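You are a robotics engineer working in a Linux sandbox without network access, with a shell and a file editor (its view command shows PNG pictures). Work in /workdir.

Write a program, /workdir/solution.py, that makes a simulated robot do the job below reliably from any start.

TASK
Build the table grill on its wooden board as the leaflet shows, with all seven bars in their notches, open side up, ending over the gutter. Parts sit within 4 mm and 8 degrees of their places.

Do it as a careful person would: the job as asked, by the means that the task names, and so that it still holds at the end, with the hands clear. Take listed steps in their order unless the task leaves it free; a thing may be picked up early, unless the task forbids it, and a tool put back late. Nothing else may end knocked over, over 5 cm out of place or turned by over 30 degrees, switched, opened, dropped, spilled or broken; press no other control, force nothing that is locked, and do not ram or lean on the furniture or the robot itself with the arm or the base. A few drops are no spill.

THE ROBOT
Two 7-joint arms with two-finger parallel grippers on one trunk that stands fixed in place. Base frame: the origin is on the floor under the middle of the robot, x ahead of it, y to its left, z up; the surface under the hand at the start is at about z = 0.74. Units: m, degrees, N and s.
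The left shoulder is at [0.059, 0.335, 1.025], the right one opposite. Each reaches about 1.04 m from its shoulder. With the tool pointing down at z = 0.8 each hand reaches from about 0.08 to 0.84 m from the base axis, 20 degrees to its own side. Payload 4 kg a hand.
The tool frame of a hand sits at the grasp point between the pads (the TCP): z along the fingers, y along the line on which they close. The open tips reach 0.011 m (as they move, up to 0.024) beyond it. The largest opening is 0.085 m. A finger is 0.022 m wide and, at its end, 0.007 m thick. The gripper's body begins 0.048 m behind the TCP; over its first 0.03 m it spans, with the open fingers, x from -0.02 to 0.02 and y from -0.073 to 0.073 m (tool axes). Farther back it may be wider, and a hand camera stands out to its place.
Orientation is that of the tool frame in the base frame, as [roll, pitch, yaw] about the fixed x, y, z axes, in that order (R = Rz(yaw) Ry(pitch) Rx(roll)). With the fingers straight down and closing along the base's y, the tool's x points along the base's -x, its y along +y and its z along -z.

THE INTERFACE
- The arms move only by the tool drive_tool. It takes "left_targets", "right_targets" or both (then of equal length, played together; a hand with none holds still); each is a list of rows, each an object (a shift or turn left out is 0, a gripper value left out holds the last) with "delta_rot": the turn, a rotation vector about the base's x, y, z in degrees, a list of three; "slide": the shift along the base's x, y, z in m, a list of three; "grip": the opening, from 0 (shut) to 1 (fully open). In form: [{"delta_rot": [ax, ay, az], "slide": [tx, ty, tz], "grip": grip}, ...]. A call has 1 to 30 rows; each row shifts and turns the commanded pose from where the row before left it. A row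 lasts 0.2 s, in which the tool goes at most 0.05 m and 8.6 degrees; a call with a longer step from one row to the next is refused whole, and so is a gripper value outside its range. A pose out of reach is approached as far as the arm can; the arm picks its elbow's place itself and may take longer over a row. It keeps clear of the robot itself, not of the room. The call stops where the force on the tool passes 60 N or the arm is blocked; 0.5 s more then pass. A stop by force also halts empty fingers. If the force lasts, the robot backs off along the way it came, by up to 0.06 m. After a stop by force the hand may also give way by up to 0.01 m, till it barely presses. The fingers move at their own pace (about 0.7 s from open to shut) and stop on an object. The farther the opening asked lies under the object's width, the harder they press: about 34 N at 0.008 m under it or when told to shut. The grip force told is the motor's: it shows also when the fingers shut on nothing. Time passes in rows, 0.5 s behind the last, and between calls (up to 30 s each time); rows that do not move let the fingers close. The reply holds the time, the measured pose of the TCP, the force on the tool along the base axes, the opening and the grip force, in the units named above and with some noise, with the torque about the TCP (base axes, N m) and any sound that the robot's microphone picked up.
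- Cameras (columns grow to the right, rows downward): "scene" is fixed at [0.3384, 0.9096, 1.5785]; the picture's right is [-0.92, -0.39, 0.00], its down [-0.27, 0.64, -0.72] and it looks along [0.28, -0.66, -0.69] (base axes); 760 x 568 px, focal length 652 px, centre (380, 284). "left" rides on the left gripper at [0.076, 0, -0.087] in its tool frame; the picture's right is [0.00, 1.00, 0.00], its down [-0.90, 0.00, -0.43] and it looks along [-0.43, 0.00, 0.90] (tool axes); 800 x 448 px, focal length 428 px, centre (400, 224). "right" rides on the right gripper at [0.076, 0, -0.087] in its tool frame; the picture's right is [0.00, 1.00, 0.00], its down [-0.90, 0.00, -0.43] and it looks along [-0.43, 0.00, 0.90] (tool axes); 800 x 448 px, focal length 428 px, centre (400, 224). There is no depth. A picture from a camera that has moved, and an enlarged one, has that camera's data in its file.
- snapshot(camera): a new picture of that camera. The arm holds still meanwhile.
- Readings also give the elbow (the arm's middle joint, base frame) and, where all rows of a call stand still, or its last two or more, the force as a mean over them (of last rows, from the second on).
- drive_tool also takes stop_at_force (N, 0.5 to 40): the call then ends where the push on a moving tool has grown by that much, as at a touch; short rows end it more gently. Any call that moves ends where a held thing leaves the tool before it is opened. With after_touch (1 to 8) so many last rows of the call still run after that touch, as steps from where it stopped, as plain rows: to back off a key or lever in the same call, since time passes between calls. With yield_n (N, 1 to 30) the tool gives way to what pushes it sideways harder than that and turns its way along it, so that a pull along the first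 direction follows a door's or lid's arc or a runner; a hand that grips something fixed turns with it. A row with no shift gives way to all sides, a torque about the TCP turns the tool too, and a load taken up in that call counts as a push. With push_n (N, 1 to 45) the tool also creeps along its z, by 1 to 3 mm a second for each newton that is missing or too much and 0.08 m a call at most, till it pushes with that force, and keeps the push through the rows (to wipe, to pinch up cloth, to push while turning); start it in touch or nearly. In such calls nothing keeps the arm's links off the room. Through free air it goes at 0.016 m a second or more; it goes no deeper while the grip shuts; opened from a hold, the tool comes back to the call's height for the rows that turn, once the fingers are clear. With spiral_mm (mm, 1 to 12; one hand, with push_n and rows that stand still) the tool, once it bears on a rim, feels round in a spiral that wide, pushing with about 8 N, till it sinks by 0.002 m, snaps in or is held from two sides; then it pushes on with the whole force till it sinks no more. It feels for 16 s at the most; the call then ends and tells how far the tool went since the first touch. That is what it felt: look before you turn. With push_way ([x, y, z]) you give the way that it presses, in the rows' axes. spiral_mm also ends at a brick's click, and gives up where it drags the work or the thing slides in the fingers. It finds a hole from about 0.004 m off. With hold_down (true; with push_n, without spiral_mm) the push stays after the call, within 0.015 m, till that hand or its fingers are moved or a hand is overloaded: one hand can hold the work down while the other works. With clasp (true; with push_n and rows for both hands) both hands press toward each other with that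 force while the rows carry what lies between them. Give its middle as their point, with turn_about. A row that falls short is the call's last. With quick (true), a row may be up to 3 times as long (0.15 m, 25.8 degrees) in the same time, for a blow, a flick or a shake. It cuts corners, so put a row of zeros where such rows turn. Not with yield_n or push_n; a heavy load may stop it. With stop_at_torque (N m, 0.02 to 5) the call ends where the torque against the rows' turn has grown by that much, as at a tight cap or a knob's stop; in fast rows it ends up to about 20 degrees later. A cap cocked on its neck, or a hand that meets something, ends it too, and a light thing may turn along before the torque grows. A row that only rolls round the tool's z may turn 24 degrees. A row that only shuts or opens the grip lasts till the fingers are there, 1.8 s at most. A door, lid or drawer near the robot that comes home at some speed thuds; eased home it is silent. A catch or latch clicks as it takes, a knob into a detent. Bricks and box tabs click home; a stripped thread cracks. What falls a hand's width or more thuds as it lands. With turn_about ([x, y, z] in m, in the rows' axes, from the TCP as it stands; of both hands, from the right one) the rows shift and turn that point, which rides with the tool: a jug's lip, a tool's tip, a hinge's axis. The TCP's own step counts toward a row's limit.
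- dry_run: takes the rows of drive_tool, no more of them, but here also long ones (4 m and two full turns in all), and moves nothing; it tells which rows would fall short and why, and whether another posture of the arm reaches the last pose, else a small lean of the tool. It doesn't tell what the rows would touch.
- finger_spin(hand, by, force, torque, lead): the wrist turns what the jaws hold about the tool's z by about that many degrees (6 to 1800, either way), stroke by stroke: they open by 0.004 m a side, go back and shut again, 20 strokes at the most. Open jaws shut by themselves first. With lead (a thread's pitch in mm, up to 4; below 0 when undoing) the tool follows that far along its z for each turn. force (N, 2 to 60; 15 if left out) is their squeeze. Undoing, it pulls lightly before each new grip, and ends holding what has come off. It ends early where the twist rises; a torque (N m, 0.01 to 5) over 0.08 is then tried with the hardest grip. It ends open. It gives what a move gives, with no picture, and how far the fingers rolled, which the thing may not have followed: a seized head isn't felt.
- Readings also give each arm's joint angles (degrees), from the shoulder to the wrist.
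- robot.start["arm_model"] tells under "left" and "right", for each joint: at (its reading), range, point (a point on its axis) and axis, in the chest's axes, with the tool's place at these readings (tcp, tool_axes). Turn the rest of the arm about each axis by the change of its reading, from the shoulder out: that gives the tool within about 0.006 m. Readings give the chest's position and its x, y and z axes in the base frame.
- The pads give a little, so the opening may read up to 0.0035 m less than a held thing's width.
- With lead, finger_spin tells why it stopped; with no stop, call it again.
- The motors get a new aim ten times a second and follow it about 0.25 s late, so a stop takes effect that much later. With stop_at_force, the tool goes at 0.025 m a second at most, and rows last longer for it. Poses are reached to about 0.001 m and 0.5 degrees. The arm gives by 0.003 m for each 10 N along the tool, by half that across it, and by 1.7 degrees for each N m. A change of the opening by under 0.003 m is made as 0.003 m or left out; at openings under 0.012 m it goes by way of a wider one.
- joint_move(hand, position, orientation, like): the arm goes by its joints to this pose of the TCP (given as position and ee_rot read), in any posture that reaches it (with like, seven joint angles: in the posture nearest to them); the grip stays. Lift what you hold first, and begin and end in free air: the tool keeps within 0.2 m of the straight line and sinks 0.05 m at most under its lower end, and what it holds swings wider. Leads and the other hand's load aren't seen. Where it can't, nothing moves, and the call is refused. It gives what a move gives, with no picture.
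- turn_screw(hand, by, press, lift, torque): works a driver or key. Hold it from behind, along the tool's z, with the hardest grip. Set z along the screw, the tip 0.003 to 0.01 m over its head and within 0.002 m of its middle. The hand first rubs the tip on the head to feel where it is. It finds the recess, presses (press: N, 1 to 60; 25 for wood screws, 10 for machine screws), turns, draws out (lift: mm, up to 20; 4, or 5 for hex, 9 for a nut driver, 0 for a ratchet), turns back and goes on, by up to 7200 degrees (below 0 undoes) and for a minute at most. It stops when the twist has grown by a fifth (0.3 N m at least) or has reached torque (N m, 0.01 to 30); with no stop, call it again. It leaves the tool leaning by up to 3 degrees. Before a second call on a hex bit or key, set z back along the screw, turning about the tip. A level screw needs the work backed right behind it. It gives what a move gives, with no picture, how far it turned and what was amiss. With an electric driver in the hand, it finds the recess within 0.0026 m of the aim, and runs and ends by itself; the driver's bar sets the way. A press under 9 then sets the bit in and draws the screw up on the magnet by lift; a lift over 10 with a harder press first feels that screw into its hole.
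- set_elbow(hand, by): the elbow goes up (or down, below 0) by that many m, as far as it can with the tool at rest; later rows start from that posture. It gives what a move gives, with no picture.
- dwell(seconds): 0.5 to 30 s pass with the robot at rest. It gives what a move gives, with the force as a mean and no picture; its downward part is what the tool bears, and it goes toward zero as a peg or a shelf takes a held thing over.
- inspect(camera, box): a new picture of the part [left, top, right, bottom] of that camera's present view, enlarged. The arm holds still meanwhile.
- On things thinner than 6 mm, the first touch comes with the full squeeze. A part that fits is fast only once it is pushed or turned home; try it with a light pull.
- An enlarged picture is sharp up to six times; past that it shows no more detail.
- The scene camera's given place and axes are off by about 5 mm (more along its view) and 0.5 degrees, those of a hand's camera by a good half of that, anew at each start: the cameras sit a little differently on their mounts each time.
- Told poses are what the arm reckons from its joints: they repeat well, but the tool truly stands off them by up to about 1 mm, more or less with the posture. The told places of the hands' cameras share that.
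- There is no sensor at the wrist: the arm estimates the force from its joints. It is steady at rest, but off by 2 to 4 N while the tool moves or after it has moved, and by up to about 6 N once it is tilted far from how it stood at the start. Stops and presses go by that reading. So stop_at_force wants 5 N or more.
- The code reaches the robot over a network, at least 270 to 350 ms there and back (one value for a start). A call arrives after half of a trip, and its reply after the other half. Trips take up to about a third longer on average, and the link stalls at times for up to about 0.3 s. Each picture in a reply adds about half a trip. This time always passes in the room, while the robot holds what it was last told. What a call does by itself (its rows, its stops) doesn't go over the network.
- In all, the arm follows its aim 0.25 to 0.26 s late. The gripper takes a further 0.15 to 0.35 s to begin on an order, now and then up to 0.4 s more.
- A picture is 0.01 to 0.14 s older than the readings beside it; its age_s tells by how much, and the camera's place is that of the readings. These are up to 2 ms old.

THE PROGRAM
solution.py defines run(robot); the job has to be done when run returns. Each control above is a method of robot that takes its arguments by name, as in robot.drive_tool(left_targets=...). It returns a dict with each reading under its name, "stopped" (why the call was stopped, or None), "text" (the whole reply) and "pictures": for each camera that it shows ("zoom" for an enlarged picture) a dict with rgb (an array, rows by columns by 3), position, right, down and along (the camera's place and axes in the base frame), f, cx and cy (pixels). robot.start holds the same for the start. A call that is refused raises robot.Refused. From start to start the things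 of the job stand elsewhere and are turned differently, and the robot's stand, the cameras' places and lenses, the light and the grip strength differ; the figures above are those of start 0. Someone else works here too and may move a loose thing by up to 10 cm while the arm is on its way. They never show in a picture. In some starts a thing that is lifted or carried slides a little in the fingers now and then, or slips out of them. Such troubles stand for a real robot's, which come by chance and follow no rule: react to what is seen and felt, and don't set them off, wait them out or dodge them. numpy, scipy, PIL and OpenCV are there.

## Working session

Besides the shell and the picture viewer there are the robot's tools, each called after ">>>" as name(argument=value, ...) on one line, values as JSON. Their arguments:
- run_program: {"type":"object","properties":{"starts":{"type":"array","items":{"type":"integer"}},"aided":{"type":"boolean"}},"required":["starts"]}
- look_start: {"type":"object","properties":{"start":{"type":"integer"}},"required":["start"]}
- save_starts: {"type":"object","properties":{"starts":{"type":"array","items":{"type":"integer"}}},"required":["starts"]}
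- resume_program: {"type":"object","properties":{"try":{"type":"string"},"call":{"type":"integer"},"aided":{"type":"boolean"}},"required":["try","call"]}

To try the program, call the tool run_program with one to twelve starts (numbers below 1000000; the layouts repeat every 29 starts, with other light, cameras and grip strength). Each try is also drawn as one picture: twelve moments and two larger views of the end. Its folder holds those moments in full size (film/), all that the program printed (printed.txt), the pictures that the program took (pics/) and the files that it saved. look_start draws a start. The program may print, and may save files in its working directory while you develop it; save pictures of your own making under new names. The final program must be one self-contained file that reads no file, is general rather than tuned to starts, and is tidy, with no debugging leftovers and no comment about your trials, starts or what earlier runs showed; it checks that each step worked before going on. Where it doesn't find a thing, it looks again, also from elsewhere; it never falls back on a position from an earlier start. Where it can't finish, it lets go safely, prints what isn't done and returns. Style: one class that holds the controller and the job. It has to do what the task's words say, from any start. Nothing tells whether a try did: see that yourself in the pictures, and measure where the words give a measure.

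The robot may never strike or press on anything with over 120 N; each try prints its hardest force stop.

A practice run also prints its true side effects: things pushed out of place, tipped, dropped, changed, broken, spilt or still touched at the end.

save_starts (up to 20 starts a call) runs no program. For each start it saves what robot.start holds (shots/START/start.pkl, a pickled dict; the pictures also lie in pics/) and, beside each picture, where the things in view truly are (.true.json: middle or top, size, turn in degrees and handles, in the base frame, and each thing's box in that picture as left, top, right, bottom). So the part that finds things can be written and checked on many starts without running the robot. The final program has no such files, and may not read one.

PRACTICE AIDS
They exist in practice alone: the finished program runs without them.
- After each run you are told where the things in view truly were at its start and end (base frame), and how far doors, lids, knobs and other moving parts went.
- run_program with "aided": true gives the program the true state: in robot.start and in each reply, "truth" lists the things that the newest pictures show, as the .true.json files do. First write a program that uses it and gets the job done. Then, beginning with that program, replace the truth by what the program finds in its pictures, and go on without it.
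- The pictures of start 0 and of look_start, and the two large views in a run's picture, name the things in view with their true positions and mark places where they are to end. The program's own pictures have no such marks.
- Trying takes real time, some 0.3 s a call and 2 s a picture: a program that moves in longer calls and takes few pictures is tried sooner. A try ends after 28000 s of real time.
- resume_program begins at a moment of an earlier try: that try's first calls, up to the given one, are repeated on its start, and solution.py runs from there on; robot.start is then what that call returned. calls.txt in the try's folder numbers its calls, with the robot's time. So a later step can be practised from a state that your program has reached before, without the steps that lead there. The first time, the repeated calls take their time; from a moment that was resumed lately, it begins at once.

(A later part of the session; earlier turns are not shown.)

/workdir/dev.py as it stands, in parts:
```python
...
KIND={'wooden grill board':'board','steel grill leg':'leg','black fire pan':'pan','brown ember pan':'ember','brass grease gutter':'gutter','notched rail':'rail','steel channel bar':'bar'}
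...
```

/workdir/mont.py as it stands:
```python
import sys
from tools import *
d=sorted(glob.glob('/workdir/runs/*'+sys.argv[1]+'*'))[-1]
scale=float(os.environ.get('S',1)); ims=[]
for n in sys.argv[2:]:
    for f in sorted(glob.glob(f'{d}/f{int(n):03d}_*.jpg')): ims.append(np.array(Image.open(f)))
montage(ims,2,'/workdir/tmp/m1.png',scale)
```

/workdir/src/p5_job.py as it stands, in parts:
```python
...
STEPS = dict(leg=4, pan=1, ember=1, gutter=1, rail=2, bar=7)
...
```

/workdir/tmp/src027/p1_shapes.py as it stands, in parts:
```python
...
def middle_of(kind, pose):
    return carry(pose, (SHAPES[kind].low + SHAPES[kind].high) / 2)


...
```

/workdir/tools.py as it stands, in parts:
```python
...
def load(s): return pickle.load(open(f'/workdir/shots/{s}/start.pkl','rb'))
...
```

```bash
cd /workdir && sed -n 1,170p src/p3_find.py; cat dev.py | head -70; ls runs/028_start63/*.pkl | grep -v "/c[0-9]"
```

```text
# ---------------------------------------------------------------- finding things on the table

CELL, LAYER = 0.002, 0.004
GRID_X, GRID_Y = np.arange(0.26, 1.1, CELL), np.arange(-0.74, 0.82, CELL)
STEEL, WARM, ODD, WHITE = range(BINS, BINS + 4)
COLOURS = dict(board=WARM, pan=ODD, leaflet=WHITE, ember=ODD, gutter=ODD, full_rack=ODD, rail=STEEL, bar=STEEL, leg=STEEL)
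BAR_ROLLS = (0, 56.3, 90, 180, -90, -56.3)
RESTS = dict(leg=[LEVEL, LYING], gutter=[turn("x", roll) for roll in (0, 90, 180, -90)], rail=[ON_SIDE],
             bar=[turn("x", roll) for roll in BAR_ROLLS])


def ramp(value, low, high):
    return np.clip((value - low) / (high - low), 0, 1)


def colour_maps(view):
    """For each pixel how like steel it is, how much warmer than the table, how unlike the table and how white."""
    smooth = cv2.GaussianBlur(view.rgb.astype(np.float32), (0, 0), 1.0)
    warmth, light = np.log((smooth[..., 0] + 14) / (smooth[..., 2] + 14)), smooth[..., 1]
    wood = (light > np.median(light)) & (warmth > 0.2)
    warmth, light = (image / np.median(image[wood] if wood.any() else image) for image in (warmth, light))
    grey, warm = ramp(warmth, 0.75, 0.45), ramp(warmth, 1.25, 1.6)
    narrow = ramp(light / cv2.morphologyEx(light + 0.02, cv2.MORPH_CLOSE, np.ones((35, 35), np.uint8)), 0.75, 0.45)
    return [np.maximum(grey, narrow * (1 - warm)), warm, np.max([grey, warm, ramp(light, 0.75, 0.5)], 0),
            grey * ramp(light, 0.6, 0.9)]


def clue_maps(view):
    """The view's nearness to edges (by direction, less what clutter gives) and its colours."""
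    edges = (cv2.LUT(distances, nearness(2.0, 0.6)) for distances in view.distances)
    maps = itertools.chain((image - 0.5 * cv2.blur(image, (61, 61)) for image in edges), colour_maps(view))
    return np.array([(255 * image.clip(0, 1)).astype(np.uint8) for image in maps])


def skyline(view, blockers):
    """For each of the view's pixels, up to what height over the table (mm) these shapes hide what lies there."""
    heights = np.zeros(view.rgb.shape[:2], np.uint8)
    pieces = [carry(pose, piece) for shape, pose in view.blockers + blockers for piece in shape.pieces]
    for corners in sorted(pieces, key=lambda corners: corners[:, 2].max()):
        points = carry(inverse(view.eye), corners)
        if points[:, 2].min() > 0.02:
            top = min((corners[:, 2].max() - TABLE) / MM + 8, 255)
            cv2.fillConvexPoly(heights, cv2.convexHull(project(view, points).astype(np.int32)), top)
    heights[[0, -1]] = heights[:, [0, -1]] = 255
    return cv2.dilate(heights, np.ones((5, 5), np.uint8))


def clues_at(layers, height, xs=GRID_X, ys=GRID_Y):
    """The views' clues, brought to a level grid at this height and averaged: [kind of clue, x, y]."""
    total = np.zeros((BINS + 4, len(xs), len(ys)), np.uint16)
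    seen = np.zeros(total.shape[1:], np.float32)
    angles = np.arange(BINS) * np.pi / BINS
    for view, maps, cover in layers:
        back = inverse(view.eye)
        points = carry(back, np.stack(np.broadcast_arrays(xs[::8, None], ys[::8], height), -1))
        rough = project(view, points)
        inside = np.argwhere(((rough > -40) & (rough < view.size + 40)).all(-1))
        if not len(inside):
            continue
        area = tuple(slice(8 * low, 8 * high + 1) for low, high in zip(inside.min(0), inside.max(0)))
        points = carry(back, np.stack(np.broadcast_arrays(xs[area[0], None], ys[area[1]], height), -1))
        column, row = np.moveaxis(np.rint(project(view, points)).clip(0, view.size - 1).astype(np.int32), -1, 0)
        weight = cover[row, column] <= min((height - TABLE) / MM, 254)
        flat, slope = row * view.size[0] + column, (points[::8, ::8, :2] / points[::8, ::8, 2:]).astype(np.float32)
        for k, way in enumerate(np.c_[-np.sin(angles), np.cos(angles), 0 * angles] @ back[:3, :3].T):
            along = way[:2] - slope * way[2]
            bins = np.rint(np.arctan2(-along[..., 0], along[..., 1]) / np.pi * BINS).astype(np.int32) % BINS
            bins = cv2.resize(bins, flat.shape[::-1], interpolation=cv2.INTER_NEAREST)
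            total[(k,) + area] += maps.ravel()[bins * cover.size + flat] * weight
        total[(slice(BINS, None),) + area] += maps[BINS:, row, column] * weight
        seen[area] += weight
    return (total / (seen + 0.3)).astype(np.uint8)


def resting(kind, axes):
    """The shape's pose when it lies on the table's origin with these axes."""
    return shift(z=TABLE - carry(axes, SHAPES[kind].hull)[:, 2].min()) @ axes


def template(shape, pose):
    """What the shape shows from above: points on its edges with their directions, and points on its top."""
    eye = frame((0, 0, 3), DOWN)
    above = SimpleNamespace(eye=eye, f=1000, centre=np.zeros(2) + 500, size=np.zeros(2) + 1000, blockers=[])
    index, _, weights = visible_edges(above, shape, inverse(eye) @ pose, [])
    ceiling = carry(pose, shape.hull)[:, 2].min() + 0.085
    low = carry(pose, shape.points[index])[:, 2] < ceiling
    index, weights = index[low], weights[low]
    ways = shape.tangents[index] @ pose[:3, :3].T
    angles = np.arctan2(-ways[:, 0], ways[:, 1])
    bins = np.rint(angles / np.pi * BINS).astype(int) % BINS
    chance = weights ** 2 / np.sqrt(np.bincount(bins, weights ** 2)[bins] + 10)
    pick = np.searchsorted(np.cumsum(chance), (np.arange(72) + 0.5) / 72 * chance.sum())
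    inner = carry(pose, shape.inner)
    top = inner[~hidden(carry(inverse(eye), inner + 3 * MM * UP), shape, inverse(eye) @ pose)
                & (inner[:, 2] < ceiling)]
    return carry(pose, shape.points[index[pick]]), angles[pick], top[:24]


def candidates(clues, kind, pose, yaws):
    """The poses, turned and shifted over the grid, at which the clues speak most for the thing, with their scores."""
    points, angles, top = template(SHAPES[kind], pose)
    margin = int(np.linalg.norm(np.vstack([points, top])[:, :2], axis=1).max() / CELL) + 2
    best, best_yaw = (np.zeros((len(GRID_X), len(GRID_Y)), np.float32) for _ in range(2))

    def gather(spots, channels, yaw):
        total = np.zeros(np.add(best.shape, 2 * margin), np.uint16)
        for (i, j), z, channel in zip(margin - np.rint(carry(turn("z", yaw), spots)[:, :2] / CELL).astype(int),
                                      spots[:, 2], channels):
            total[i:i + len(GRID_X), j:j + len(GRID_Y)] += clues(round((z - TABLE) / LAYER))[channel]
        return total[margin:-margin, margin:-margin] / np.float32(255 * len(spots))

    for yaw in yaws:
        score = gather(points, np.rint((angles / np.pi + yaw / 180) * BINS).astype(int) % BINS, yaw)
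        if kind in COLOURS:
            score *= 0.04 + gather(top, [COLOURS[kind]] * len(top), yaw)
        best_yaw[score > best] = yaw
        np.maximum(best, score, out=best)
    peaks = np.argwhere((best == cv2.dilate(best, np.ones((7, 7), np.uint8))) & (best > 0.06))
    peaks = peaks[np.argsort(-best[tuple(peaks.T)])[:80]]
    return [(best[i, j], shift(GRID_X[i], GRID_Y[j]) @ turn("z", best_yaw[i, j]) @ pose) for i, j in peaks]


def table_area(views, things):
    """Which cells of the grid surely lie on the table: the hull of the largest patch of bare wood and of the things."""
    layers = [(view, 255 - view.clues, skyline(view, [])) for view in views]
    bare = cv2.morphologyEx((clues_at(layers, TABLE)[ODD] > 140).astype(np.uint8), cv2.MORPH_OPEN, np.ones((3, 3)))
    patches = cv2.findContours(cv2.dilate(bare, np.ones((7, 7))), cv2.RETR_EXTERNAL, cv2.CHAIN_APPROX_SIMPLE)[0]
    cells = [np.rint((thing.pose[1::-1, 3] - (GRID_Y[0], GRID_X[0])) / CELL) for thing in things]
    cells += list(max(patches, key=cv2.contourArea)[:, 0]) if patches else []
    area = cv2.fillConvexPoly(np.zeros(bare.shape, np.uint8), cv2.convexHull(np.array(cells, np.int32)), 1)
    return cv2.erode(area, np.ones((7, 7))) > 0


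def yaws_for(kind, axes):
    if kind == "leg":
        return [0] if axes is LEVEL else range(0, 180, 10)
    if kind == "leaflet":
        return range(-135, -44, 2)
    return range(0, 360 if kind == "pan" or axes is ON_SIDE else 180, 3)


def thing_at(kind, pose, score=1.0):
    return SimpleNamespace(kind=kind, pose=pose, score=score, seat=None, fetched=False, fallen=False)


def outlines(things):
    return [(SHAPES[thing.kind], thing.pose) for thing in things]


def overlaps(kind, pose, things, slack=0.0):
    """Whether a thing at this pose would reach into one of the things, by more than errors (and slack, in mm) explain."""
    return any(gap(SOLIDS[kind], pose, SOLIDS[thing.kind], thing.pose, 0) / MM + slack
               < (-1.2 if thing.kind in ("pan", "ember", "gutter", "rail", "leaflet") else -3) for thing in things)


def find(views, wanted, known, height=0.0, earlier=()):
    """Up to wanted[kind] things of each kind that rest this high over the table, clear of all other things.

    The places at which things were seen earlier are tried as well.
    """
    layers = [(view, view.clues, skyline(view, outlines(known))) for view in views]
    clues = lru_cache(None)(lambda level: clues_at(layers, TABLE + LAYER * level))
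    queue = [(-score, 0, kind, pose, score) for kind in wanted if wanted[kind]
             for axes in RESTS.get(kind, [LEVEL])[:2 if kind == "leg" else 1]
             for score, pose in candidates(clues, kind, shift(z=height) @ resting(kind, axes), yaws_for(kind, axes))]
    queue += [(-0.15, 0, thing.kind, thing.pose, 0.15) for thing in earlier if wanted.get(thing.kind)]
    found = []
    while queue:
import glob,time
from tools import *
_src=''.join(open(f).read() for f in sorted(glob.glob('/workdir/src/p*.py')))
open('/workdir/tmp/lib.py','w').write(_src)
import sys; sys.path.insert(0,'/workdir/tmp')
from lib import *
def overlay(view,items,scale=1,crop=None,g=0.7,blockers=()):
    im=cv2.resize(gam(view.rgb,g),None,fx=scale,fy=scale,interpolation=cv2.INTER_CUBIC); allp=[]
    for k,(shape,pose) in enumerate(items):
        P=inverse(view.eye)@pose; idx,n,w=visible_edges(view,shape,P,[it for j,it in enumerate(items) if j!=k]+list(blockers))
        px=(project(view,carry(P,shape.points[idx]))+.5)*scale-.5; allp.append(px)
        for p,ww in zip(np.rint(px).astype(int),w): cv2.circle(im,(int(p[0]),int(p[1])),int(scale>=3),(0,255,0) if ww>.55 else (255,0,255),-1)
    if crop is not None:
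        px=np.vstack(allp)
        if len(px):
            lo=np.maximum(px.min(0)-crop,0).astype(int); hi=(px.max(0)+crop).astype(int); im=im[lo[1]:hi[1],lo[0]:hi[0]]
    return im
def fmt(T): 
    return '[%.1f %.1f %.1f | %.2f %.2f %.2f]'%(*(T[:3,3]*1000),*Rot.from_matrix(T[:3,:3]).as_euler('xyz',degrees=True))
def oldview(v,C=None,c=None): return make_view(v,frame(v['cc'] if c is None else c,v['Cc'] if C is None else C))
KIND={'wooden grill board':'board','steel grill leg':'leg','black fire pan':'pan','brown ember pan':'ember','brass grease gutter':'gutter','notched rail':'rail','steel channel bar':'bar'}
def true_things(s):
    out=[]
    for t in truth(s):
        k=KIND[t['name']]; c=np.array(t['centre']); T=turn('z',t['yaw']+(90 if k=='bar' else 0)); T[:3,3]=c
        if k=='leg':
            if c[2]<0.76: T=T@turn('y',90)
        else: T[2,3]=t['foot_top_z'][0]
        if k=='pan': T=T@shift(0,0.016,0)
        out.append((k,T))
    return out
def survey_views(run,tags=('start','survey')):
    L=pickle.load(open(f'/workdir/runs/{run}/views.pkl','rb')); out=[]
    for h in HANDS:
        Vs=[v for v in L if v['h']==h and v['tag'] in tags]; views=[make_view(v,MOUNT) for v in Vs]; P=np.eye(4)
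        for search in (True,False):
            terms=[(v,pads_shape(round(w['w'],1))[0],lambda x:inverse(MOUNT)@P@twist(x),[(pads_shape(round(w['w'],1))[1],P)]) for v,w in zip(views[:3 if search else 9],Vs)]
            P=P@twist(fit(terms,spread(4,3,4,.2,.15,.2),search))
        for v,w in zip(views,Vs): v.eye=w['tool']@inverse(P)@MOUNT; v.blockers=[(gripper_shape(round(w['w']),False),w['tool'])]; v.hand=h; v.tool=w['tool']
        out+=views
    return out
def rundir(r): return sorted(glob.glob('/workdir/runs/'+r+'*'))[-1]
def load_gauge(r,n):
    G=SimpleNamespace(**pickle.load(open(rundir(r)+'/g%03d.pkl'%n,'rb'))); V=[]
    for k,d in enumerate(G.views):
        v=make_view(d,d['eye']); v.tool,v.hand,v.opening=d['tool'],d['hand'],d['opening']
        v.blockers=[(gripper_shape(round(d['opening']),False),d['tool']),(gripper_shape(round(G.views[1-k]['opening'])),d['other'])]; V.append(v)
    G.views=V; G.blockers=[(SHAPES[k],p) for k,p in G.blockers]
    G.bases=[next(b for b in G.blockers if b[0] is SHAPES[k]) for k,p in G.bases]; return G
def X6(x): return '(%.1f %.1f %.1f|%.1f %.1f %.1f)' % (*(x[:3] * 1000), *np.degrees(x[3:6]))
def moved(v,e): w=SimpleNamespace(**vars(v)); w.eye=e@v.eye; return w
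def plan_view(items,x0=.3,x1=1.0,y0=-.65,y1=.65,k=900):
    """items: (shape,pose,colour); top view, x up, y left"""
    im=np.full((int((x1-x0)*k),int((y1-y0)*k),3),255,np.uint8)
    for sh,pose,col in items:
        o=im.copy()
        for pc in sh.pieces:
            P=carry(pose,pc); q=np.c_[(y1-P[:,1])*k,(x1-P[:,0])*k]; H=cv2.convexHull(np.rint(q).astype(np.int32)); cv2.fillConvexPoly(o,H,col); cv2.polylines(o,[H],True,(0,0,0))
        im=cv2.addWeighted(im,.5,o,.5,0)
    return im
def solids(things): return [(SOLIDS[t.kind],t.pose,(200,120,60) if t.kind in('board','block','rack') else (120,120,120)) for t in things]
def silhouette(view,shape,pose,im,scale=1,col=(0,255,0)):
    for pc in shape.pieces:
        P=carry(inverse(view.eye)@pose,pc)
        if P[:,2].min()>.02: cv2.polylines(im,[cv2.convexHull(np.rint((project(view,P)+.5)*scale-.5).astype(np.int32))],True,col)
    return im
def undump(d):
    v=make_view(d,d['eye']); v.tool,v.hand,v.opening=d['tool'],d['hand'],d['opening']
    v.blockers=[(gripper_shape(round(d['opening']),False),d['tool']),(gripper_shape(85),d['other'])]; return v
def load_survey(r,n=1):
runs/028_start63/g002.pkl
runs/028_start63/g003.pkl
runs/028_start63/g004.pkl
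runs/028_start63/g005.pkl
runs/028_start63/g007.pkl
runs/028_start63/g008.pkl
runs/028_start63/g009.pkl
runs/028_start63/g010.pkl
runs/028_start63/g012.pkl
runs/028_start63/g013.pkl
runs/028_start63/g014.pkl
runs/028_start63/g015.pkl
runs/028_start63/g018.pkl
runs/028_start63/g019.pkl
runs/028_start63/g020.pkl
runs/028_start63/g021.pkl
runs/028_start63/g023.pkl
runs/028_start63/g024.pkl
runs/028_start63/g025.pkl
runs/028_start63/g026.pkl
runs/028_start63/g030.pkl
runs/028_start63/g031.pkl
runs/028_start63/g032.pkl
runs/028_start63/g033.pkl
runs/028_start63/h028.pkl
runs/028_start63/h035.pkl
runs/028_start63/h037.pkl
runs/028_start63/h039.pkl
runs/028_start63/h041.pkl
runs/028_start63/h043.pkl
runs/028_start63/h045.pkl
runs/028_start63/h047.pkl
runs/028_start63/h049.pkl
runs/028_start63/h051.pkl
runs/028_start63/h053.pkl
runs/028_start63/h055.pkl
runs/028_start63/h056.pkl
runs/028_start63/s01.pkl
runs/028_start63/s02.pkl
runs/028_start63/s03.pkl
runs/028_start63/s04.pkl
runs/028_start63/s05.pkl
runs/028_start63/s06.pkl
runs/028_start63/s07.pkl
runs/028_start63/s08.pkl
runs/028_start63/s09.pkl
runs/028_start63/s10.pkl
runs/028_start63/s11.pkl
runs/028_start63/s12.pkl
runs/028_start63/s13.pkl
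runs/028_start63/world.pkl
```

```bash
cd /workdir && sed -n 70,120p dev.py; grep -n "pickle.dump" -B3 tmp/debug.py | cut -c1-260; grep " thing " runs/028_start63/log.txt | sed -n 1,2p; cat tmp/t51.py | head -30
```

```text
def load_survey(r,n=1):
    S=SimpleNamespace(**pickle.load(open(rundir(r)+'/s%02d.pkl'%n,'rb'))); S.views=[undump(d) for d in S.views]
    for v in S.views: v.clues=clue_maps(v)
    return S
52-    for k, (v, e) in enumerate(zip(views, (r.error, r.far_error))):
53-        w = SimpleNamespace(**vars(v)); w.eye = e @ v.eye
54-        _overlay(w, [(b, p, [(shape, r.pose)] + [o for o in blockers if o[1] is not p], (0, 200, 255)) for b, p in bases] + [(shape, r.pose, blockers, (0, 255, 0))], 'f%03d_%d.jpg' % (_n[0], k))
55:    pickle.dump(dict(views=[dict(rgb=v.rgb, f=v.f, cx=v.centre[0] + .5, cy=v.centre[1] + .5, eye=v.eye, tool=v.tool, hand=v.hand, opening=v.opening, other=v.blockers[0][1] if v.hand == 'right' else v.blockers[1][1]) for v in views], bases=[(name(b), p) for 
--
82-for _m in ('first_survey', 'survey'): _wrap(_m, _things, lambda s, *a, **k: L('SURVEY'))
83-def _plan(s, p, *a, **k):
84-    L('PLAN', p.part.kind, 'cost %.1f seat' % p.cost, p.seat, 'part', F(p.part.pose), 'take', p.take.hand, F(p.take.tool), p.take.width, p.take.opening, 'put', p.put.hand, F(p.put.tool), p.put.opening, 'meet', p.meeting is not None and F(p.meeting), 'held',
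85:_wrap('choose', _plan, lambda s, kind: pickle.dump({k: v for k, v in vars(s).items() if k not in ('robot', 'state')}, open('c%04d.pkl' % s.state['clock'], 'wb')))
--
88-_wrap('tour', lambda s, r: _last.update(views=r))
89-def _keep(s, r):
90-    _last['n'] = _last.get('n', 0) + 1
91:    pickle.dump(dict(views=[_dump(v) for v in _last['views']], things=s.things, area=s.area, mounts=s.mounts, truths=_truths[-8:]), open('s%02d.pkl' % _last['n'], 'wb'))
--
98-    t = time.process_time(); r = _find_fallen(views, kind, things, around, guesses, rolls); _n[0] += 1
99-    msg = 'HUNT#%d %s ev %.0f q %.2f w %.2f %s %s' % (_n[0], kind, r.evidence, r.quality, r.weakest, F(r.pose), _true(kind, r.pose)); L(msg, 'around', around * 1000, 'cpu %.1f' % (time.process_time() - t))
100-    for k, v in enumerate(views): _overlay(v, [(SHAPES[kind], r.pose, outlines(things), (0, 255, 0))], 'f%03d_%d.jpg' % (_n[0], k))
101:    pickle.dump(dict(views=[_dump(v) for v in views], kind=kind, things=things, around=around, guesses=guesses, result=r, truths=_truths[-4:]), open('h%03d.pkl' % _n[0], 'wb'))
--
116-    try: TEST(b) if 'TEST' in globals() else b.run()
117-    except Exception: traceback.print_exc(limit=-3); L(traceback.format_exc())
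118-    print('end', b.state['clock'], 'seated', sum(t.seat is not None for t in b.things))
119:    pickle.dump(dict(things=b.things, mounts=b.mounts, area=b.area, truths=_truths), open('world.pkl', 'wb'))
  22.2     thing board [624.9 46.9 740.0|0.0 0.0 -85.3] None 0.44
  22.2     thing leaflet [874.5 -16.6 740.0|0.0 0.0 -91.0] None 0.50
from dev import *
def scene(gutter=(0.992,0.276,100),bar=None):
    b=GrillBuilder(SimpleNamespace(start={}))
    P=lambda x,y,yaw,z=TABLE: shift(x,y,z)@turn('z',yaw)
    board=thing_at('board',P(.7,.049,-94)); b.things=[board]
    def seat(kind,k):
        t=thing_at(kind,b.seat_pose(kind,k)); t.seat=k; b.things.append(t)
    for k in range(4): seat('leg',k)
    seat('pan',0); seat('ember',0)
    rack=thing_at('rack',P(.804,-.264,-72)); b.things+=[rack,thing_at('block',P(.52,.05,-94)),thing_at('leaflet',P(1.04,-.02,-92))]
    if bar is None:
        b.things+=[thing_at('gutter',P(*gutter))]+[thing_at('rail',rack.pose@shift(0,y,.008)) for y in(.024,-.024)]
        b.things+=[thing_at('bar',P(x,y,yaw+90)) for x,y,yaw in((.613,-.131,-87),(.603,-.168,-88),(.628,-.223,-93),(.601,-.267,-91),(.629,-.316,-95),(.64,-.491,-101))]
    else:
        seat('gutter',0); seat('rail',0); seat('rail',1)
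        for k in range(6): seat('bar',k)
        b.things.append(thing_at('bar',P(*bar)))
    b.area=(GRID_X[:,None]>.48)&(GRID_X[:,None]<1.05)&(np.abs(GRID_Y)<.7)
    return b
def show(b,kind):
    t=time.time()
    try:
        p=b.choose(kind); print('cost %.1f seat'%p.cost,p.seat,p.take.hand,fmt(p.take.tool),'w',p.take.width,p.take.opening,'roll %.0f'%np.degrees(np.arcsin(p.take.tool[2,1])),'put',p.put.hand,fmt(p.put.pose),'%.1fs'%(time.time()-t))
    except RuntimeError as e: print(e,'%.1fs'%(time.time()-t))
if __name__=='__main__':
    for g in ((.992,.276,100),(.96,.276,90),(.93,.3,90),(.9,.3,90),(1.01,.33,90),(.95,.3,60)):
        print('gutter',g,end=' '); show(scene(g),'gutter')
    for g in ((.9,-.45,80),(.93,-.45,80),(.96,-.45,85),(.98,-.45,85),(.96,-.45,45)):
        print('bar',g,end=' '); show(scene(bar=g),'bar')
```

```bash
cd /workdir && sed -n 95,317p src/p4_arms.py
```

```text
def site(point, width, bites, cost=0.0, roll=0, tilts=range(-60, 61, 10)):
    """A place to grip (mm) from above, or from a side turned by roll; bites are how far the tips pass it."""
    return SimpleNamespace(pose=shift(*np.multiply(point, MM)) @ turn("x", roll) @ frame(axes=DOWN), width=width,
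                           bites=bites, cost=cost, tilts=tilts)


SLIGHT = range(-40, 41, 20)
SITES = dict(
    leg=[site((0, 0, 8), 19, (14, 7)),
         site((0, 0, 10), 19, (4, 2, 0.5), 0.5, tilts=(-55, -50, -45, -40, -35, 35, 40, 45, 50, 55))]
    + [site((0, 0, z), 19, (7.5, 5, 3), 0.5 + z / 15, tilts=(-90, 90)) for z in (0, 3, 14)]
    + [site((x, 0, 0), 64, (5.5,), abs(x) / 8, 90, (0,)) for x in (0, -4, 4, -8, 8)],
    pan=[site((x, y, z), 3, (24, 16), cost + abs(x) / 25) for x in (0, -20, 20) for y, z, cost in ((-78.7, 44, 0), (78.7, 74, 0.3))],
    ember=[site((x, y, 18), 3, (11, 6), abs(x) / 40) for x in (0, -20, 20) for y in (-40.5, 40.5)],
    gutter=[site((x, y, 15), 2.5, (9, 6, 3), abs(x) / 50) for x in (0, -20, 20, -36, 36, -50, 50) for y in (-11.75, 11.75)]
    + [site((x, 0, 10), width, (bite, 2), abs(x) / 50, roll, SLIGHT) for x in (0, -48, 48)
       for roll, width, bite in ((0, 26, 7), (90, 20, 11), (-90, 20, 11), (180, 26, 7))],
    rail=[site((x, 0, 22), 4, (12, 6, 0), (x / 50) ** 2) for x in (0, -16.5, 16.5, -33, 33, -49.5, 49.5, -82.5, 82.5)]
    + [site((x, 0, 17.5), 35, (8, 4, 0.6), (x / 50) ** 2, roll, (0,)) for x in (-16.5, 16.5, -49.5, 49.5) for roll in (-90, 90)],
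    bar=[site((x, 0, 11), 16, (5.5, 3.5, 1.5, -0.5), (x / 40) ** 2) for x in (0, -12, 12, -24, 24, -36, 36, -50, 50, -64, 64)]
    + [site((x, 0, 8), 16, (6.5, 3.5, 1), (x / 40) ** 2, roll, SLIGHT) for x in (0, -24, 24, -45, 45) for roll in (-90, 90, 180)]
    + [site((x, 2 * way, 8), 20, (4.4 - 0.18 * abs(tilt),), 0.5 + (x / 40) ** 2 + abs(tilt) / 30, 56.3 * way, (tilt,))
       for x in (0, -24, 24, -45, 45) for way in (-1, 1) for tilt in SLIGHT]
    + [site((x, y, 14.5), 2, (5.4, 4), 14 + (x / 40) ** 2, tilts=(0,)) for x in (0, -30, 30) for y in (-7, 7)])
SYMMETRIES = {kind: np.array([LEVEL, turn("z", 180)]) for kind in SITES}
SYMMETRIES.update(pan=np.array([LEVEL]),
                  leg=np.array([end @ turn("z", yaw) for end in (LEVEL, UPSIDE_DOWN) for yaw in range(0, 360, 15)]))
HAND_BOXES = MM * np.array([[(-20, -75, -70), (20, 75, 25)], [(-59, -75, -350), (98, 75, -70)]])
ROLLS = np.array([0, -7, 7, -12, 12, -17, 17, -22, 22, -27, 27, -35, 35, -42, 42, -48, 48])
EASY_ROLL, STEEP_ROLL = 28, 49
MEETINGS = np.array([shift(x, y, z) @ turn("zyx", (yaw, lean, roll)) for x in (0.45, 0.58) for y in (0, -0.1, 0.1)
                     for z in (0.96, 1.04) for yaw in (0, -30, 30) for lean in (0, -25) for roll in (0, -15, 15)])


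@lru_cache(None)
def grasps_of(kind):
    """The ways to hold a part: the tool's poses in the part's frame, with their widths and costs.

    A hand may also come with a roll, to which the pads then turn the part; rolls holds these turns.
    Only a thin wall can be pinched with a steep one.
    The gutter is best held so that the hand's camera sees one of its ends.
    """
    ways = [(spot, spot.pose @ turn("z", flip) @ turn("y", tilt) @ shift(z=(bite - tip_reach(spot.width)) * MM), rank)
            for spot in SITES[kind] for flip in ((0,) if kind == "leg" else (0, 180)) for tilt in spot.tilts
            for rank, bite in enumerate(spot.bites)]
    turns = np.array([turn("x", roll) for roll in ROLLS[:dict(leg=1, pan=1, rail=3).get(kind)]])
    pivots = [shift(z=0.008) if kind == "rail" else spot.pose for spot, _, _ in ways]
    spare = np.array([(spot.bites[rank] - min(spot.bites)) / spot.width for spot, _, rank in ways])
    angles = np.abs(ROLLS[:len(turns)])
    thin = np.array([spot.width <= 3 for spot, _, _ in ways])
    possible = np.where(angles > EASY_ROLL, thin[:, None], np.sin(angles * DEG) / 2 <= spare[:, None])
    poses = np.array([pose for _, pose, _ in ways])
    ends = np.array([carry(inverse(pose @ MOUNT), box(-114, 114, 0, 0, 15, 15) * MM) for pose in poses])
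    blind = (kind == "gutter") & (np.abs(ends[..., 1]) > 0.46 * ends[..., 2]).all(1)
    return SimpleNamespace(poses=poses, widths=[spot.width for spot, _, _ in ways],
                           costs=np.array([spot.cost + 0.25 * rank for spot, _, rank in ways]) + 1.5 * blind,
                           rolls=np.array([pivot @ turns @ inverse(pivot) for pivot in pivots]),
                           roll_costs=np.where(possible, 0.2 * angles, np.inf))


def room_for(pose, opening, things, most=0.012):
    """How far a hand at this pose and opening (mm) stays from the things."""
    return min([most] + [gap(gripper_shape(round(opening)), pose, SOLIDS[thing.kind], thing.pose, most) for thing in things])


def near_hand(pose, things, most):
    """The things that may come this near to an open hand at this pose."""
    back = inverse(pose)
    hulls = [carry(back @ thing.pose, SOLIDS[thing.kind].hull) for thing in things]
    return [thing for thing, hull in zip(things, hulls)
            if any((hull.min(0) < high + most).all() and (hull.max(0) > low - most).all() for low, high in HAND_BOXES)]


def lowest(shape, poses):
    return (poses[..., 2, :3] @ shape.hull.T).min(-1) + poses[..., 2, 3]


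def crowding(pose, width, spares, part, things):
    """The cost of a hand's nearness to things as it comes down, opens and shuts round the part, and the best opening (mm)."""
    def cost_of(room):
        return 2 * ramp(room, 0.008, 0) ** 2 + 4 * max(-room / MM, 0) if room > -2.5 * MM else np.inf

    best, things = (np.inf, None), near_hand(pose, things, 0.02)
    in_channel = part.kind == "bar" and width < 3
    shut = cost_of(room_for(pose, width, things)) if lowest(gripper_shape(round(width)), pose) > TABLE + MM else np.inf
    for rank, opening in enumerate(np.add(width, spares)):
        if (0.4 * rank + shut < best[0] and lowest(gripper_shape(round(opening)), pose) > TABLE + MM
                and (opening > 12 if in_channel else room_for(pose, opening, [part], MM) > 0.5 * MM)):
            cost = shut
            for rise in (0, 0.025):
                if 0.4 * rank + cost < best[0]:
                    cost = max(cost, cost_of(room_for(shift(z=rise) @ pose, opening, things)))
            best = min(best, (0.4 * rank + cost, opening), key=lambda entry: entry[0])
    return best


def options(hand, kind, tools, parts, costs, spares, things, most_roll=EASY_ROLL):
    """One end of a move. For each grasp it holds a floor under its cost, and finds its easiest tool pose when asked."""
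    grasps = grasps_of(kind)
    costs = costs + np.maximum(strain(hand, tools), strain(hand, shift(z=0.02) @ tools)) + grasps.costs[:, None] / 2
    costs[np.abs(tools[..., 2, 1]) > np.sin(most_roll * DEG)] = np.inf
    things = [thing for thing in things if min(np.linalg.norm((parts - thing.pose)[:, :2, 3], axis=1)) < 0.55]

    @lru_cache(None)
    def best(g):
        way = SimpleNamespace(cost=np.inf)
        for k in np.argsort(costs[g]):
            if costs[g, k] >= way.cost:
                break
            extra, opening = crowding(tools[g, k], grasps.widths[g], spares, thing_at(kind, parts[k]), things)
            if costs[g, k] + extra < way.cost:
                way = SimpleNamespace(cost=costs[g, k] + extra, hand=hand, tool=tools[g, k], pose=parts[k], opening=opening,
                                      width=grasps.widths[g], held=inverse(grasps.poses[g]))
        return way

    return SimpleNamespace(hand=hand, floors=costs.min(1), best=best)


def ways_to_take(hand, part, things, whim=0.0, most_roll=EASY_ROLL):
    """A hand's options to take the part; whim is a random cost, to come upon other ways after a failure."""
    grasps, turns = grasps_of(part.kind), SYMMETRIES[part.kind]
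    aligned = (part.pose @ turns[None, :, None] @ grasps.rolls[:, None]).reshape(len(grasps.poses), -1, 4, 4)
    costs = np.tile(grasps.roll_costs, len(turns)) + whim * RANDOM.random((len(aligned), 1))
    costs[lowest(SOLIDS[part.kind], aligned) < lowest(SOLIDS[part.kind], part.pose) - 0.002] = np.inf
    return options(hand, part.kind, aligned @ grasps.poses[:, None], np.array([part.pose] * aligned.shape[1]), costs,
                   (20, 13, 8, 5), things, most_roll)


def ways_to_put(hand, kind, places, things):
    """A hand's options to bring a part to one of the places (cost, pose)."""
    ends = np.array([pose @ symmetry for _, pose in places for symmetry in SYMMETRIES[kind]])
    costs = np.repeat([cost for cost, _ in places], len(SYMMETRIES[kind]))
    return options(hand, kind, ends @ grasps_of(kind).poses[:, None], ends, costs, (12, 7, 4), things)


def plan_carry(takes, puts, bound):
    """The easiest move with one hand, if it costs less than bound."""
    plan, floors = None, takes.floors + puts.floors
    for tries, g in enumerate(np.argsort(floors)):
        if floors[g] + 0.02 * tries >= bound:
            break
        if puts.best(g).cost + takes.floors[g] < bound and puts.best(g).cost + takes.best(g).cost < bound:
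            bound = takes.best(g).cost + puts.best(g).cost
            plan = SimpleNamespace(cost=bound, take=takes.best(g), put=puts.best(g), meeting=None)
    return plan


def meeting_for(kind, take, put, things):
    """The cost and the part's pose at which one hand best gives it to the other."""
    a, b = inverse(take.held), inverse(put.held)
    if gap(gripper_shape(round(take.width + 12)), a, gripper_shape(round(put.width + 24)), b, 0.012) < 0.012:
        return np.inf, None
    across = unit(carry(a, -WRIST * UP) - carry(b, -WRIST * UP)) * SIDE[take.hand]
    ahead = unit(np.cross(a[:3, 2] + b[:3, 2], across))
    poses = MEETINGS @ inverse(frame((a + b)[:3, 3] / 2, np.c_[ahead, across, np.cross(ahead, across)]))
    costs = 3 * poses[:, 2, 3] + sum(np.maximum(*(strain(hand, poses @ hold @ shift(z=back), 88) for back in (0, -0.08)))
                                     for hand, hold in ((take.hand, a), (put.hand, b)))
    for k in np.argsort(costs)[:20]:
        if (min(room_for(poses[k] @ hold, 50, things, 0.04) for hold in (a, b)) >= 0.04
                and all(gap(SOLIDS[kind], poses[k], SOLIDS[thing.kind], thing.pose, 0.04) >= 0.04 for thing in things)):
            return costs[k], poses[k]
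    return np.inf, None


def plan_handover(kind, takes, puts, things, bound):
    """The easiest move in which one hand takes a long part and the other puts it, if it costs less than bound."""
    holds, plan = grasps_of(kind).poses, None
    givers, takers = (np.flatnonzero(np.isfinite(ways.floors)) for ways in (takes, puts))
    opposed = np.arccos((holds[givers, :3, 2] @ holds[takers, :3, 2].T).clip(-1, 1)) / np.pi
    floors = takes.floors[givers, None] + puts.floors[takers] + 3 + 2.5 * opposed ** 2
    for back, least in ((-0.015, 0.045), (0.05, 0.08), (0.11, 0.125), (0.25, 0.2)):
        points = holds[:, :3, 3] - back * holds[:, :3, 2]
        floors[np.linalg.norm(points[givers, None] - points[takers], axis=-1) < least] = np.inf
    tries = 0
    for k in np.argsort(floors, None):
        if floors.flat[k] >= bound or tries == 200:
            break
        put = puts.best(takers[k % len(takers)])
        take = takes.best(givers[k // len(takers)]) if put.cost < bound else put
        if take.cost + put.cost + 3 < bound:
            tries += 1
            cost, meeting = meeting_for(kind, take, put, things)
            if take.cost + put.cost + cost < bound:
                bound = take.cost + put.cost + cost
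                plan = SimpleNamespace(cost=bound, take=take, put=put, meeting=meeting)
    return plan


def plan_move(part, takes, puts, things, bound):
    """The easiest way to move a part, with each hand's options to take and to put it, if it costs less than bound."""
    plan = None
    for take, put in zip(takes, puts):
        plan = plan_carry(take, put, plan.cost if plan else bound) or plan
    if part.kind in ("gutter", "rail", "bar"):
        for take, put in zip(takes, puts[::-1]):
            plan = plan_handover(part.kind, take, put, things, plan.cost - 2 if plan else bound) or plan
    if plan:
        plan.part = part
    return plan


def free_spots(part, things, area):
    """Places at which the part could lie on the table with room around it, the nearest first."""
    shape = SOLIDS[part.kind]
    rest = max([LEVEL] + RESTS.get(part.kind, []), key=lambda axes: max(
        (part.pose @ symmetry)[2, :3] @ axes[2, :3] for symmetry in SYMMETRIES[part.kind]))
    room = CELL * cv2.distanceTransform((area & (relief(things) < TABLE + MM)).astype(np.uint8), cv2.DIST_L2, 3)
    cells = np.argwhere(room[::5, ::5] > 0.025) * 5
    cells = cells[(GRID_X[cells[:, 0]] < 0.76) & (np.abs(GRID_Y[cells[:, 1]]) < 0.66)]
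    spots = []
    for yaw in range(0, 180 if rest[2, 1] == 0 and part.kind != "pan" else 360, 15):
        pose = turn("z", yaw) @ resting(part.kind, rest)
        body = np.unique(np.rint(carry(pose, shape.probes)[:, :2] / (3 * CELL)).astype(int), axis=0) * 3
        under = (cells[:, None] + body).clip(0, np.subtract(room.shape, 1))
        least = room[under[..., 0], under[..., 1]].min(1)
        for (i, j), margin in zip(cells[least > 0.016], least[least > 0.016]):
            spot = shift(GRID_X[i], GRID_Y[j]) @ pose
            spots.append((np.linalg.norm((spot - part.pose)[:2, 3]) + 8 * max(0.045 - margin, 0) + max(spot[0, 3] - 0.62, 0), spot))
    chosen = []
    for _, spot in sorted(spots, key=lambda entry: entry[0]):
        if all(np.linalg.norm((spot - other)[:2, 3]) + 0.1 * np.linalg.norm((spot - other)[:2, :3]) > 0.1 for other in chosen):
            chosen.append(spot)
            yield spot
```

```bash
cd /workdir && cat > tmp/t60.py <<'E'
from dev import *
import collections
rows=[]
for d in sorted(glob.glob('runs/02[1-8]_start*')):
    for f in sorted(glob.glob(d+'/s[0-9]*.pkl')):
        try: S=pickle.load(open(f,'rb'))
        except Exception as e: continue
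        T=[t for tr in S['truths'] for t in (tr if isinstance(tr,list) else tr[-1])] if S['truths'] else []
        if not T: continue
        for th in S['things']:
            if th.kind in STEPS and th.seat is None and not th.fallen:
                c=middle_of(th.kind,th.pose); ds=[np.linalg.norm(np.array(t['centre'][:2])-c[:2]) for t in T if KIND.get(t['name'])==th.kind]
                rows.append((th.kind,min(ds+[9]),th.score,f[5:],np.round(c[:2]*1000)))
pickle.dump(rows,open('tmp/rows60.pkl','wb'))
for k in STEPS:
    good=np.array([r[2] for r in rows if r[0]==k and r[1]<.02]); print(k,len(good),np.round(np.percentile(good,[0,1,5,25,50]),2))
    print('   low',[(round(float(r[2]),2),r[3]) for r in sorted((r for r in rows if r[0]==k and r[1]<.02),key=lambda r:r[2])[:3]])
    bad=[r for r in rows if r[0]==k and r[1]>=.02]
    if k!='bar': print('   ghosts',[(round(float(r[2]),2),r[3][:-4]) for r in bad][:30])
    else: print('   unlisted',len(bad),[(round(float(r[2]),2),r[3][:-4]) for r in sorted(bad,key=lambda r:r[2])[:16]])
E
./py tmp/t60.py 2>&1 | cut -c1-1100
```

```text
leg 156 [0.23 0.29 0.4  0.47 0.53]
   low [(0.23, '022_start93/s01.pkl'), (0.29, '028_start63/s01.pkl'), (0.29, '028_start92/s01.pkl')]
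   ghosts [(0.12, '026_start44/s01'), (0.11, '026_start44/s02'), (0.07, '027_start44/s01'), (0.16, '027_start44/s02')]
pan 43 [0.23 0.25 0.3  0.34 0.36]
   low [(0.23, '028_start63/s01.pkl'), (0.27, '022_start96/s01.pkl'), (0.3, '021_start39/s01.pkl')]
   ghosts []
ember 45 [0.32 0.33 0.36 0.39 0.42]
   low [(0.32, '027_start52/s02.pkl'), (0.35, '021_start62/s02.pkl'), (0.35, '028_start89/s01.pkl')]
   ghosts []
gutter 61 [0.41 0.41 0.42 0.48 0.53]
   low [(0.41, '028_start52/s01.pkl'), (0.41, '026_start52/s01.pkl'), (0.42, '027_start52/s02.pkl')]
   ghosts [(0.31, '023_start99/s02'), (0.21, '023_start99/s03'), (0.29, '023_start99/s04'), (0.36, '023_start99/s05'), (0.15, '023_start99/s06'), (0.19, '023_start99/s07'), (0.36, '023_start99/s08'), (0.35, '023_start99/s09'), (0.19, '023_start99/s10'), (0.24, '023_start99/s11'), (0.11, '028_start63/s04'), (0.11, '028_start63/s05'), (0.13, '028_start63/s06'), (0.08, '028_start63/s07'), (0.11, '028_start63/s08'), (0.13, '028_start63/s09'), (0.08, '028_start63/s10'), (0.09, '028_start63/s11'), (0.1, '028_start63/s12'), (0.1, '028_start63/s13')]
rail 248 [0.13 0.39 0.45 0.53 0.58]
   low [(0.13, '028_start92/s04.pkl'), (0.38, '023_start99/s04.pkl'), (0.39, '023_start99/s09.pkl')]
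   ghosts []
bar 903 [0.14 0.2  0.28 0.33 0.37]
   low [(0.14, '023_start92/s03.pkl'), (0.14, '027_start52/s04.pkl'), (0.16, '028_start92/s06.pkl')]
   unlisted 152 [(0.08, '028_start92/s05'), (0.21, '028_start60/s11'), (0.23, '028_start89/s04'), (0.23, '028_start64/s05'), (0.24, '023_start88/s05'), (0.24, '022_start89/s05'), (0.25, '022_start89/s08'), (0.25, '028_start60/s15'), (0.25, '028_start60/s04'), (0.25, '022_start89/s03'), (0.26, '026_start50/s01'), (0.27, '027_start50/s01'), (0.28, '022_start90/s01'), (0.29, '023_start99/s07'), (0.3, '028_start89/s01'), (0.3, '022_start89/s01')]
```

```bash
cd /workdir && grep " thing " runs/028_start60/log.txt | awk '$1>1000 && $1<1400' | grep "rack\|rail\|block\|leaflet" | cut -c1-120; echo; grep " thing " runs/027_start44/log.txt | head -22 | grep "leg\|block" | cut -c1-120; grep -h "truly" runs/027_start44/*.txt | head -1 | cut -c1-600; cat > tmp/t61.py <<'E'
from dev import *
S=pickle.load(open('runs/027_start44/s01.pkl','rb'))
print([(np.round(t['centre'],3)) for t in (S['truths'][-1] if isinstance(S['truths'][-1],list) else S['truths'][-1][-1]) if 'leg' in t['name']])
for tr in S['truths']: print(len(tr), sum('leg' in t['name'] for t in tr))
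E
./py tmp/t61.py; ./py mont.py 028_start60 64
```

```text
1330.6     thing rail [636.2 -14.2 834.0|0.0 0.0 -89.5] 0 0.62
1330.6     thing leaflet [833.1 -11.9 740.0|0.0 0.0 -78.8] None 0.53
1330.6     thing block [461.4 1.2 740.0|0.0 0.0 89.0] None 0.16

  22.5     thing block [439.4 120.3 740.0|0.0 0.0 85.6] None 0.51
  22.5     thing leg [483.3 375.6 772.0|0.0 0.0 0.2] None 0.57
  22.5     thing leg [510.2 -136.8 772.0|0.0 0.0 -0.0] None 0.53
  22.5     thing leg [593.8 389.2 772.0|0.0 0.0 0.0] None 0.51
  22.5     thing leg [399.3 -321.6 772.0|0.0 0.0 0.1] None 0.07
[array([0.593, 0.39 , 0.772]), array([0.496, 0.149, 0.757]), array([0.483, 0.377, 0.772]), array([ 0.51 , -0.136,  0.772])]Traceback (most recent call last):
  File "/workdir/tmp/t61.py", line 4, in <module>
    for tr in S['truths']: print(len(tr), sum('leg' in t['name'] for t in tr))
                                          ~~~^^^^^^^^^^^^^^^^^^^^^^^^^^^^^^^^
  File "/workdir/tmp/t61.py", line 4, in <genexpr>
    for tr in S['truths']: print(len(tr), sum('leg' in t['name'] for t in tr))
                                                       ~^^^^^^^^
TypeError: 'float' object is not subscriptable
```

View /workdir/tmp/m1.png

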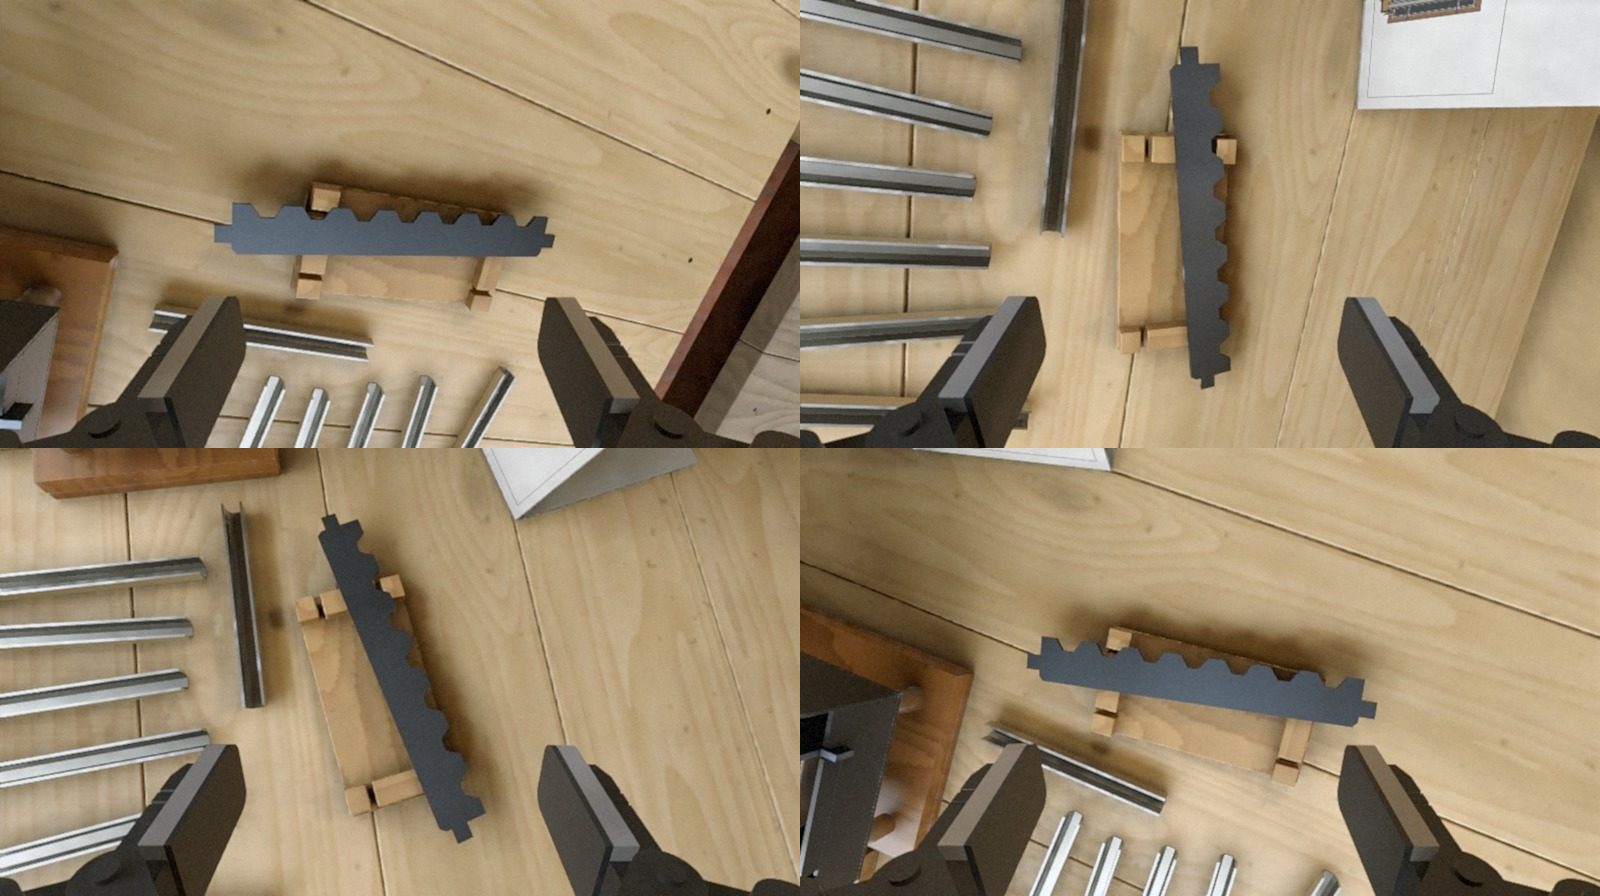

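```bash
cd /workdir
grep "TROUBLE\|HUNT#\|PLAN leg\|thing leg\|thing block" runs/024_start15/log.txt | head -24 | sed 's/  */ /g' | cut -c1-150; grep -n "block" src/p1_shapes.py | head; grep -n "def block" -A12 src/p1_shapes.py; ls runs/027_start44/pics | head -20
```

```text
 21.8 thing block [438.3 121.7 740.0|0.0 0.0 85.9] None 0.59
 21.8 thing leg [482.1 377.1 772.0|0.0 0.0 0.3] None 0.55
 21.8 thing leg [592.5 390.6 772.0|0.0 0.0 -0.3] None 0.55
 21.8 thing leg [509.5 -136.0 772.0|0.0 0.0 -0.2] None 0.49
 21.8 thing leg [738.9 -682.6 749.5|-0.1 90.0 0.0] None 0.10
 21.8 PLAN leg cost 0.0 seat 1 part [592.5 390.6 772.0|0.0 0.0 -0.3] take left [592.5 390.6 790.4|180.0 0.0 14.7] 19 39 put left [674.0 255.6 802.4|-1
 92.2 PLAN leg cost 0.1 seat 3 part [509.5 -136.0 772.0|0.0 0.0 -0.2] take right [509.9 -137.8 790.2|180.0 -10.0 104.8] 19 39 put right [673.0 44.1 80
 144.1 PLAN leg cost 0.0 seat 0 part [482.1 377.1 772.0|0.0 0.0 0.3] take left [482.1 377.1 790.4|180.0 0.0 -89.7] 19 39 put left [554.7 254.6 802.4|1
 188.3 PLAN leg cost 2.0 seat 2 part [738.9 -682.6 749.5|-0.1 90.0 0.0] take right [716.0 -682.6 767.8|180.0 -35.0 0.1] 19 39 put right [564.7 29.8 80
 203.2 TROUBLE in pick : the leg is not where it was
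 222.7 thing leg [554.2 255.9 784.0|0.0 0.0 -90.0] 0 0.55
 222.7 thing leg [674.2 256.0 784.0|0.0 0.0 -90.0] 1 0.55
 222.7 thing leg [674.3 46.0 784.0|0.0 0.0 -90.0] 3 0.49
 222.7 thing block [438.6 122.4 740.0|0.0 0.0 85.9] None 0.32
 222.7 thing leg [738.5 -682.8 749.5|-0.1 90.0 0.0] None 0.10
 222.7 PLAN leg cost 2.2 seat 2 part [738.5 -682.8 749.5|-0.1 90.0 0.0] take right [715.7 -682.8 767.8|180.0 -35.0 0.1] 19 39 put right [563.5 30.0 80
 254.7 TROUBLE in pick : the leg is not where it was
 315.7 HUNT#18 leg ev 107 q 0.53 w 0.50 [495.6 149.6 757.3|4.8 66.8 0.5] around [614.36 150.43 764. ] cpu 4.3
 315.7 thing leg [554.5 255.5 784.0|0.0 0.0 -90.1] 0 0.55
 315.7 thing leg [674.5 255.3 784.0|0.0 0.0 -90.1] 1 0.55
 315.7 thing leg [674.2 45.3 784.0|0.0 0.0 -90.1] 3 0.49
 315.7 thing block [438.5 121.7 740.0|0.0 0.0 86.0] None 0.42
 315.7 thing leg [495.6 149.6 757.3|4.8 66.8 0.5] None 1.00
 315.7 PLAN leg cost 0.9 seat 2 part [495.6 149.6 757.3|4.8 66.8 0.5] take left [507.6 148.4 769.7|-177.9 26.9 -3.0] 19 39 put left [556.0 51.9 799.9|
158:              block=make_shape([box(-100, 100, -20, 20, 0, 20)], [ring(5.4, 20, x) for x in (-75, -25, 25, 75)], 2.0),
000_left.json
000_left.png
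000_right.json
000_right.png
000_scene.json
000_scene.png
002_left.json
002_left.png
003_right.json
003_right.png
006_left.json
006_left.png
007_right.json
007_right.png
009_left.json
009_left.png
010_right.json
010_right.png
013_left.json
013_left.png
```

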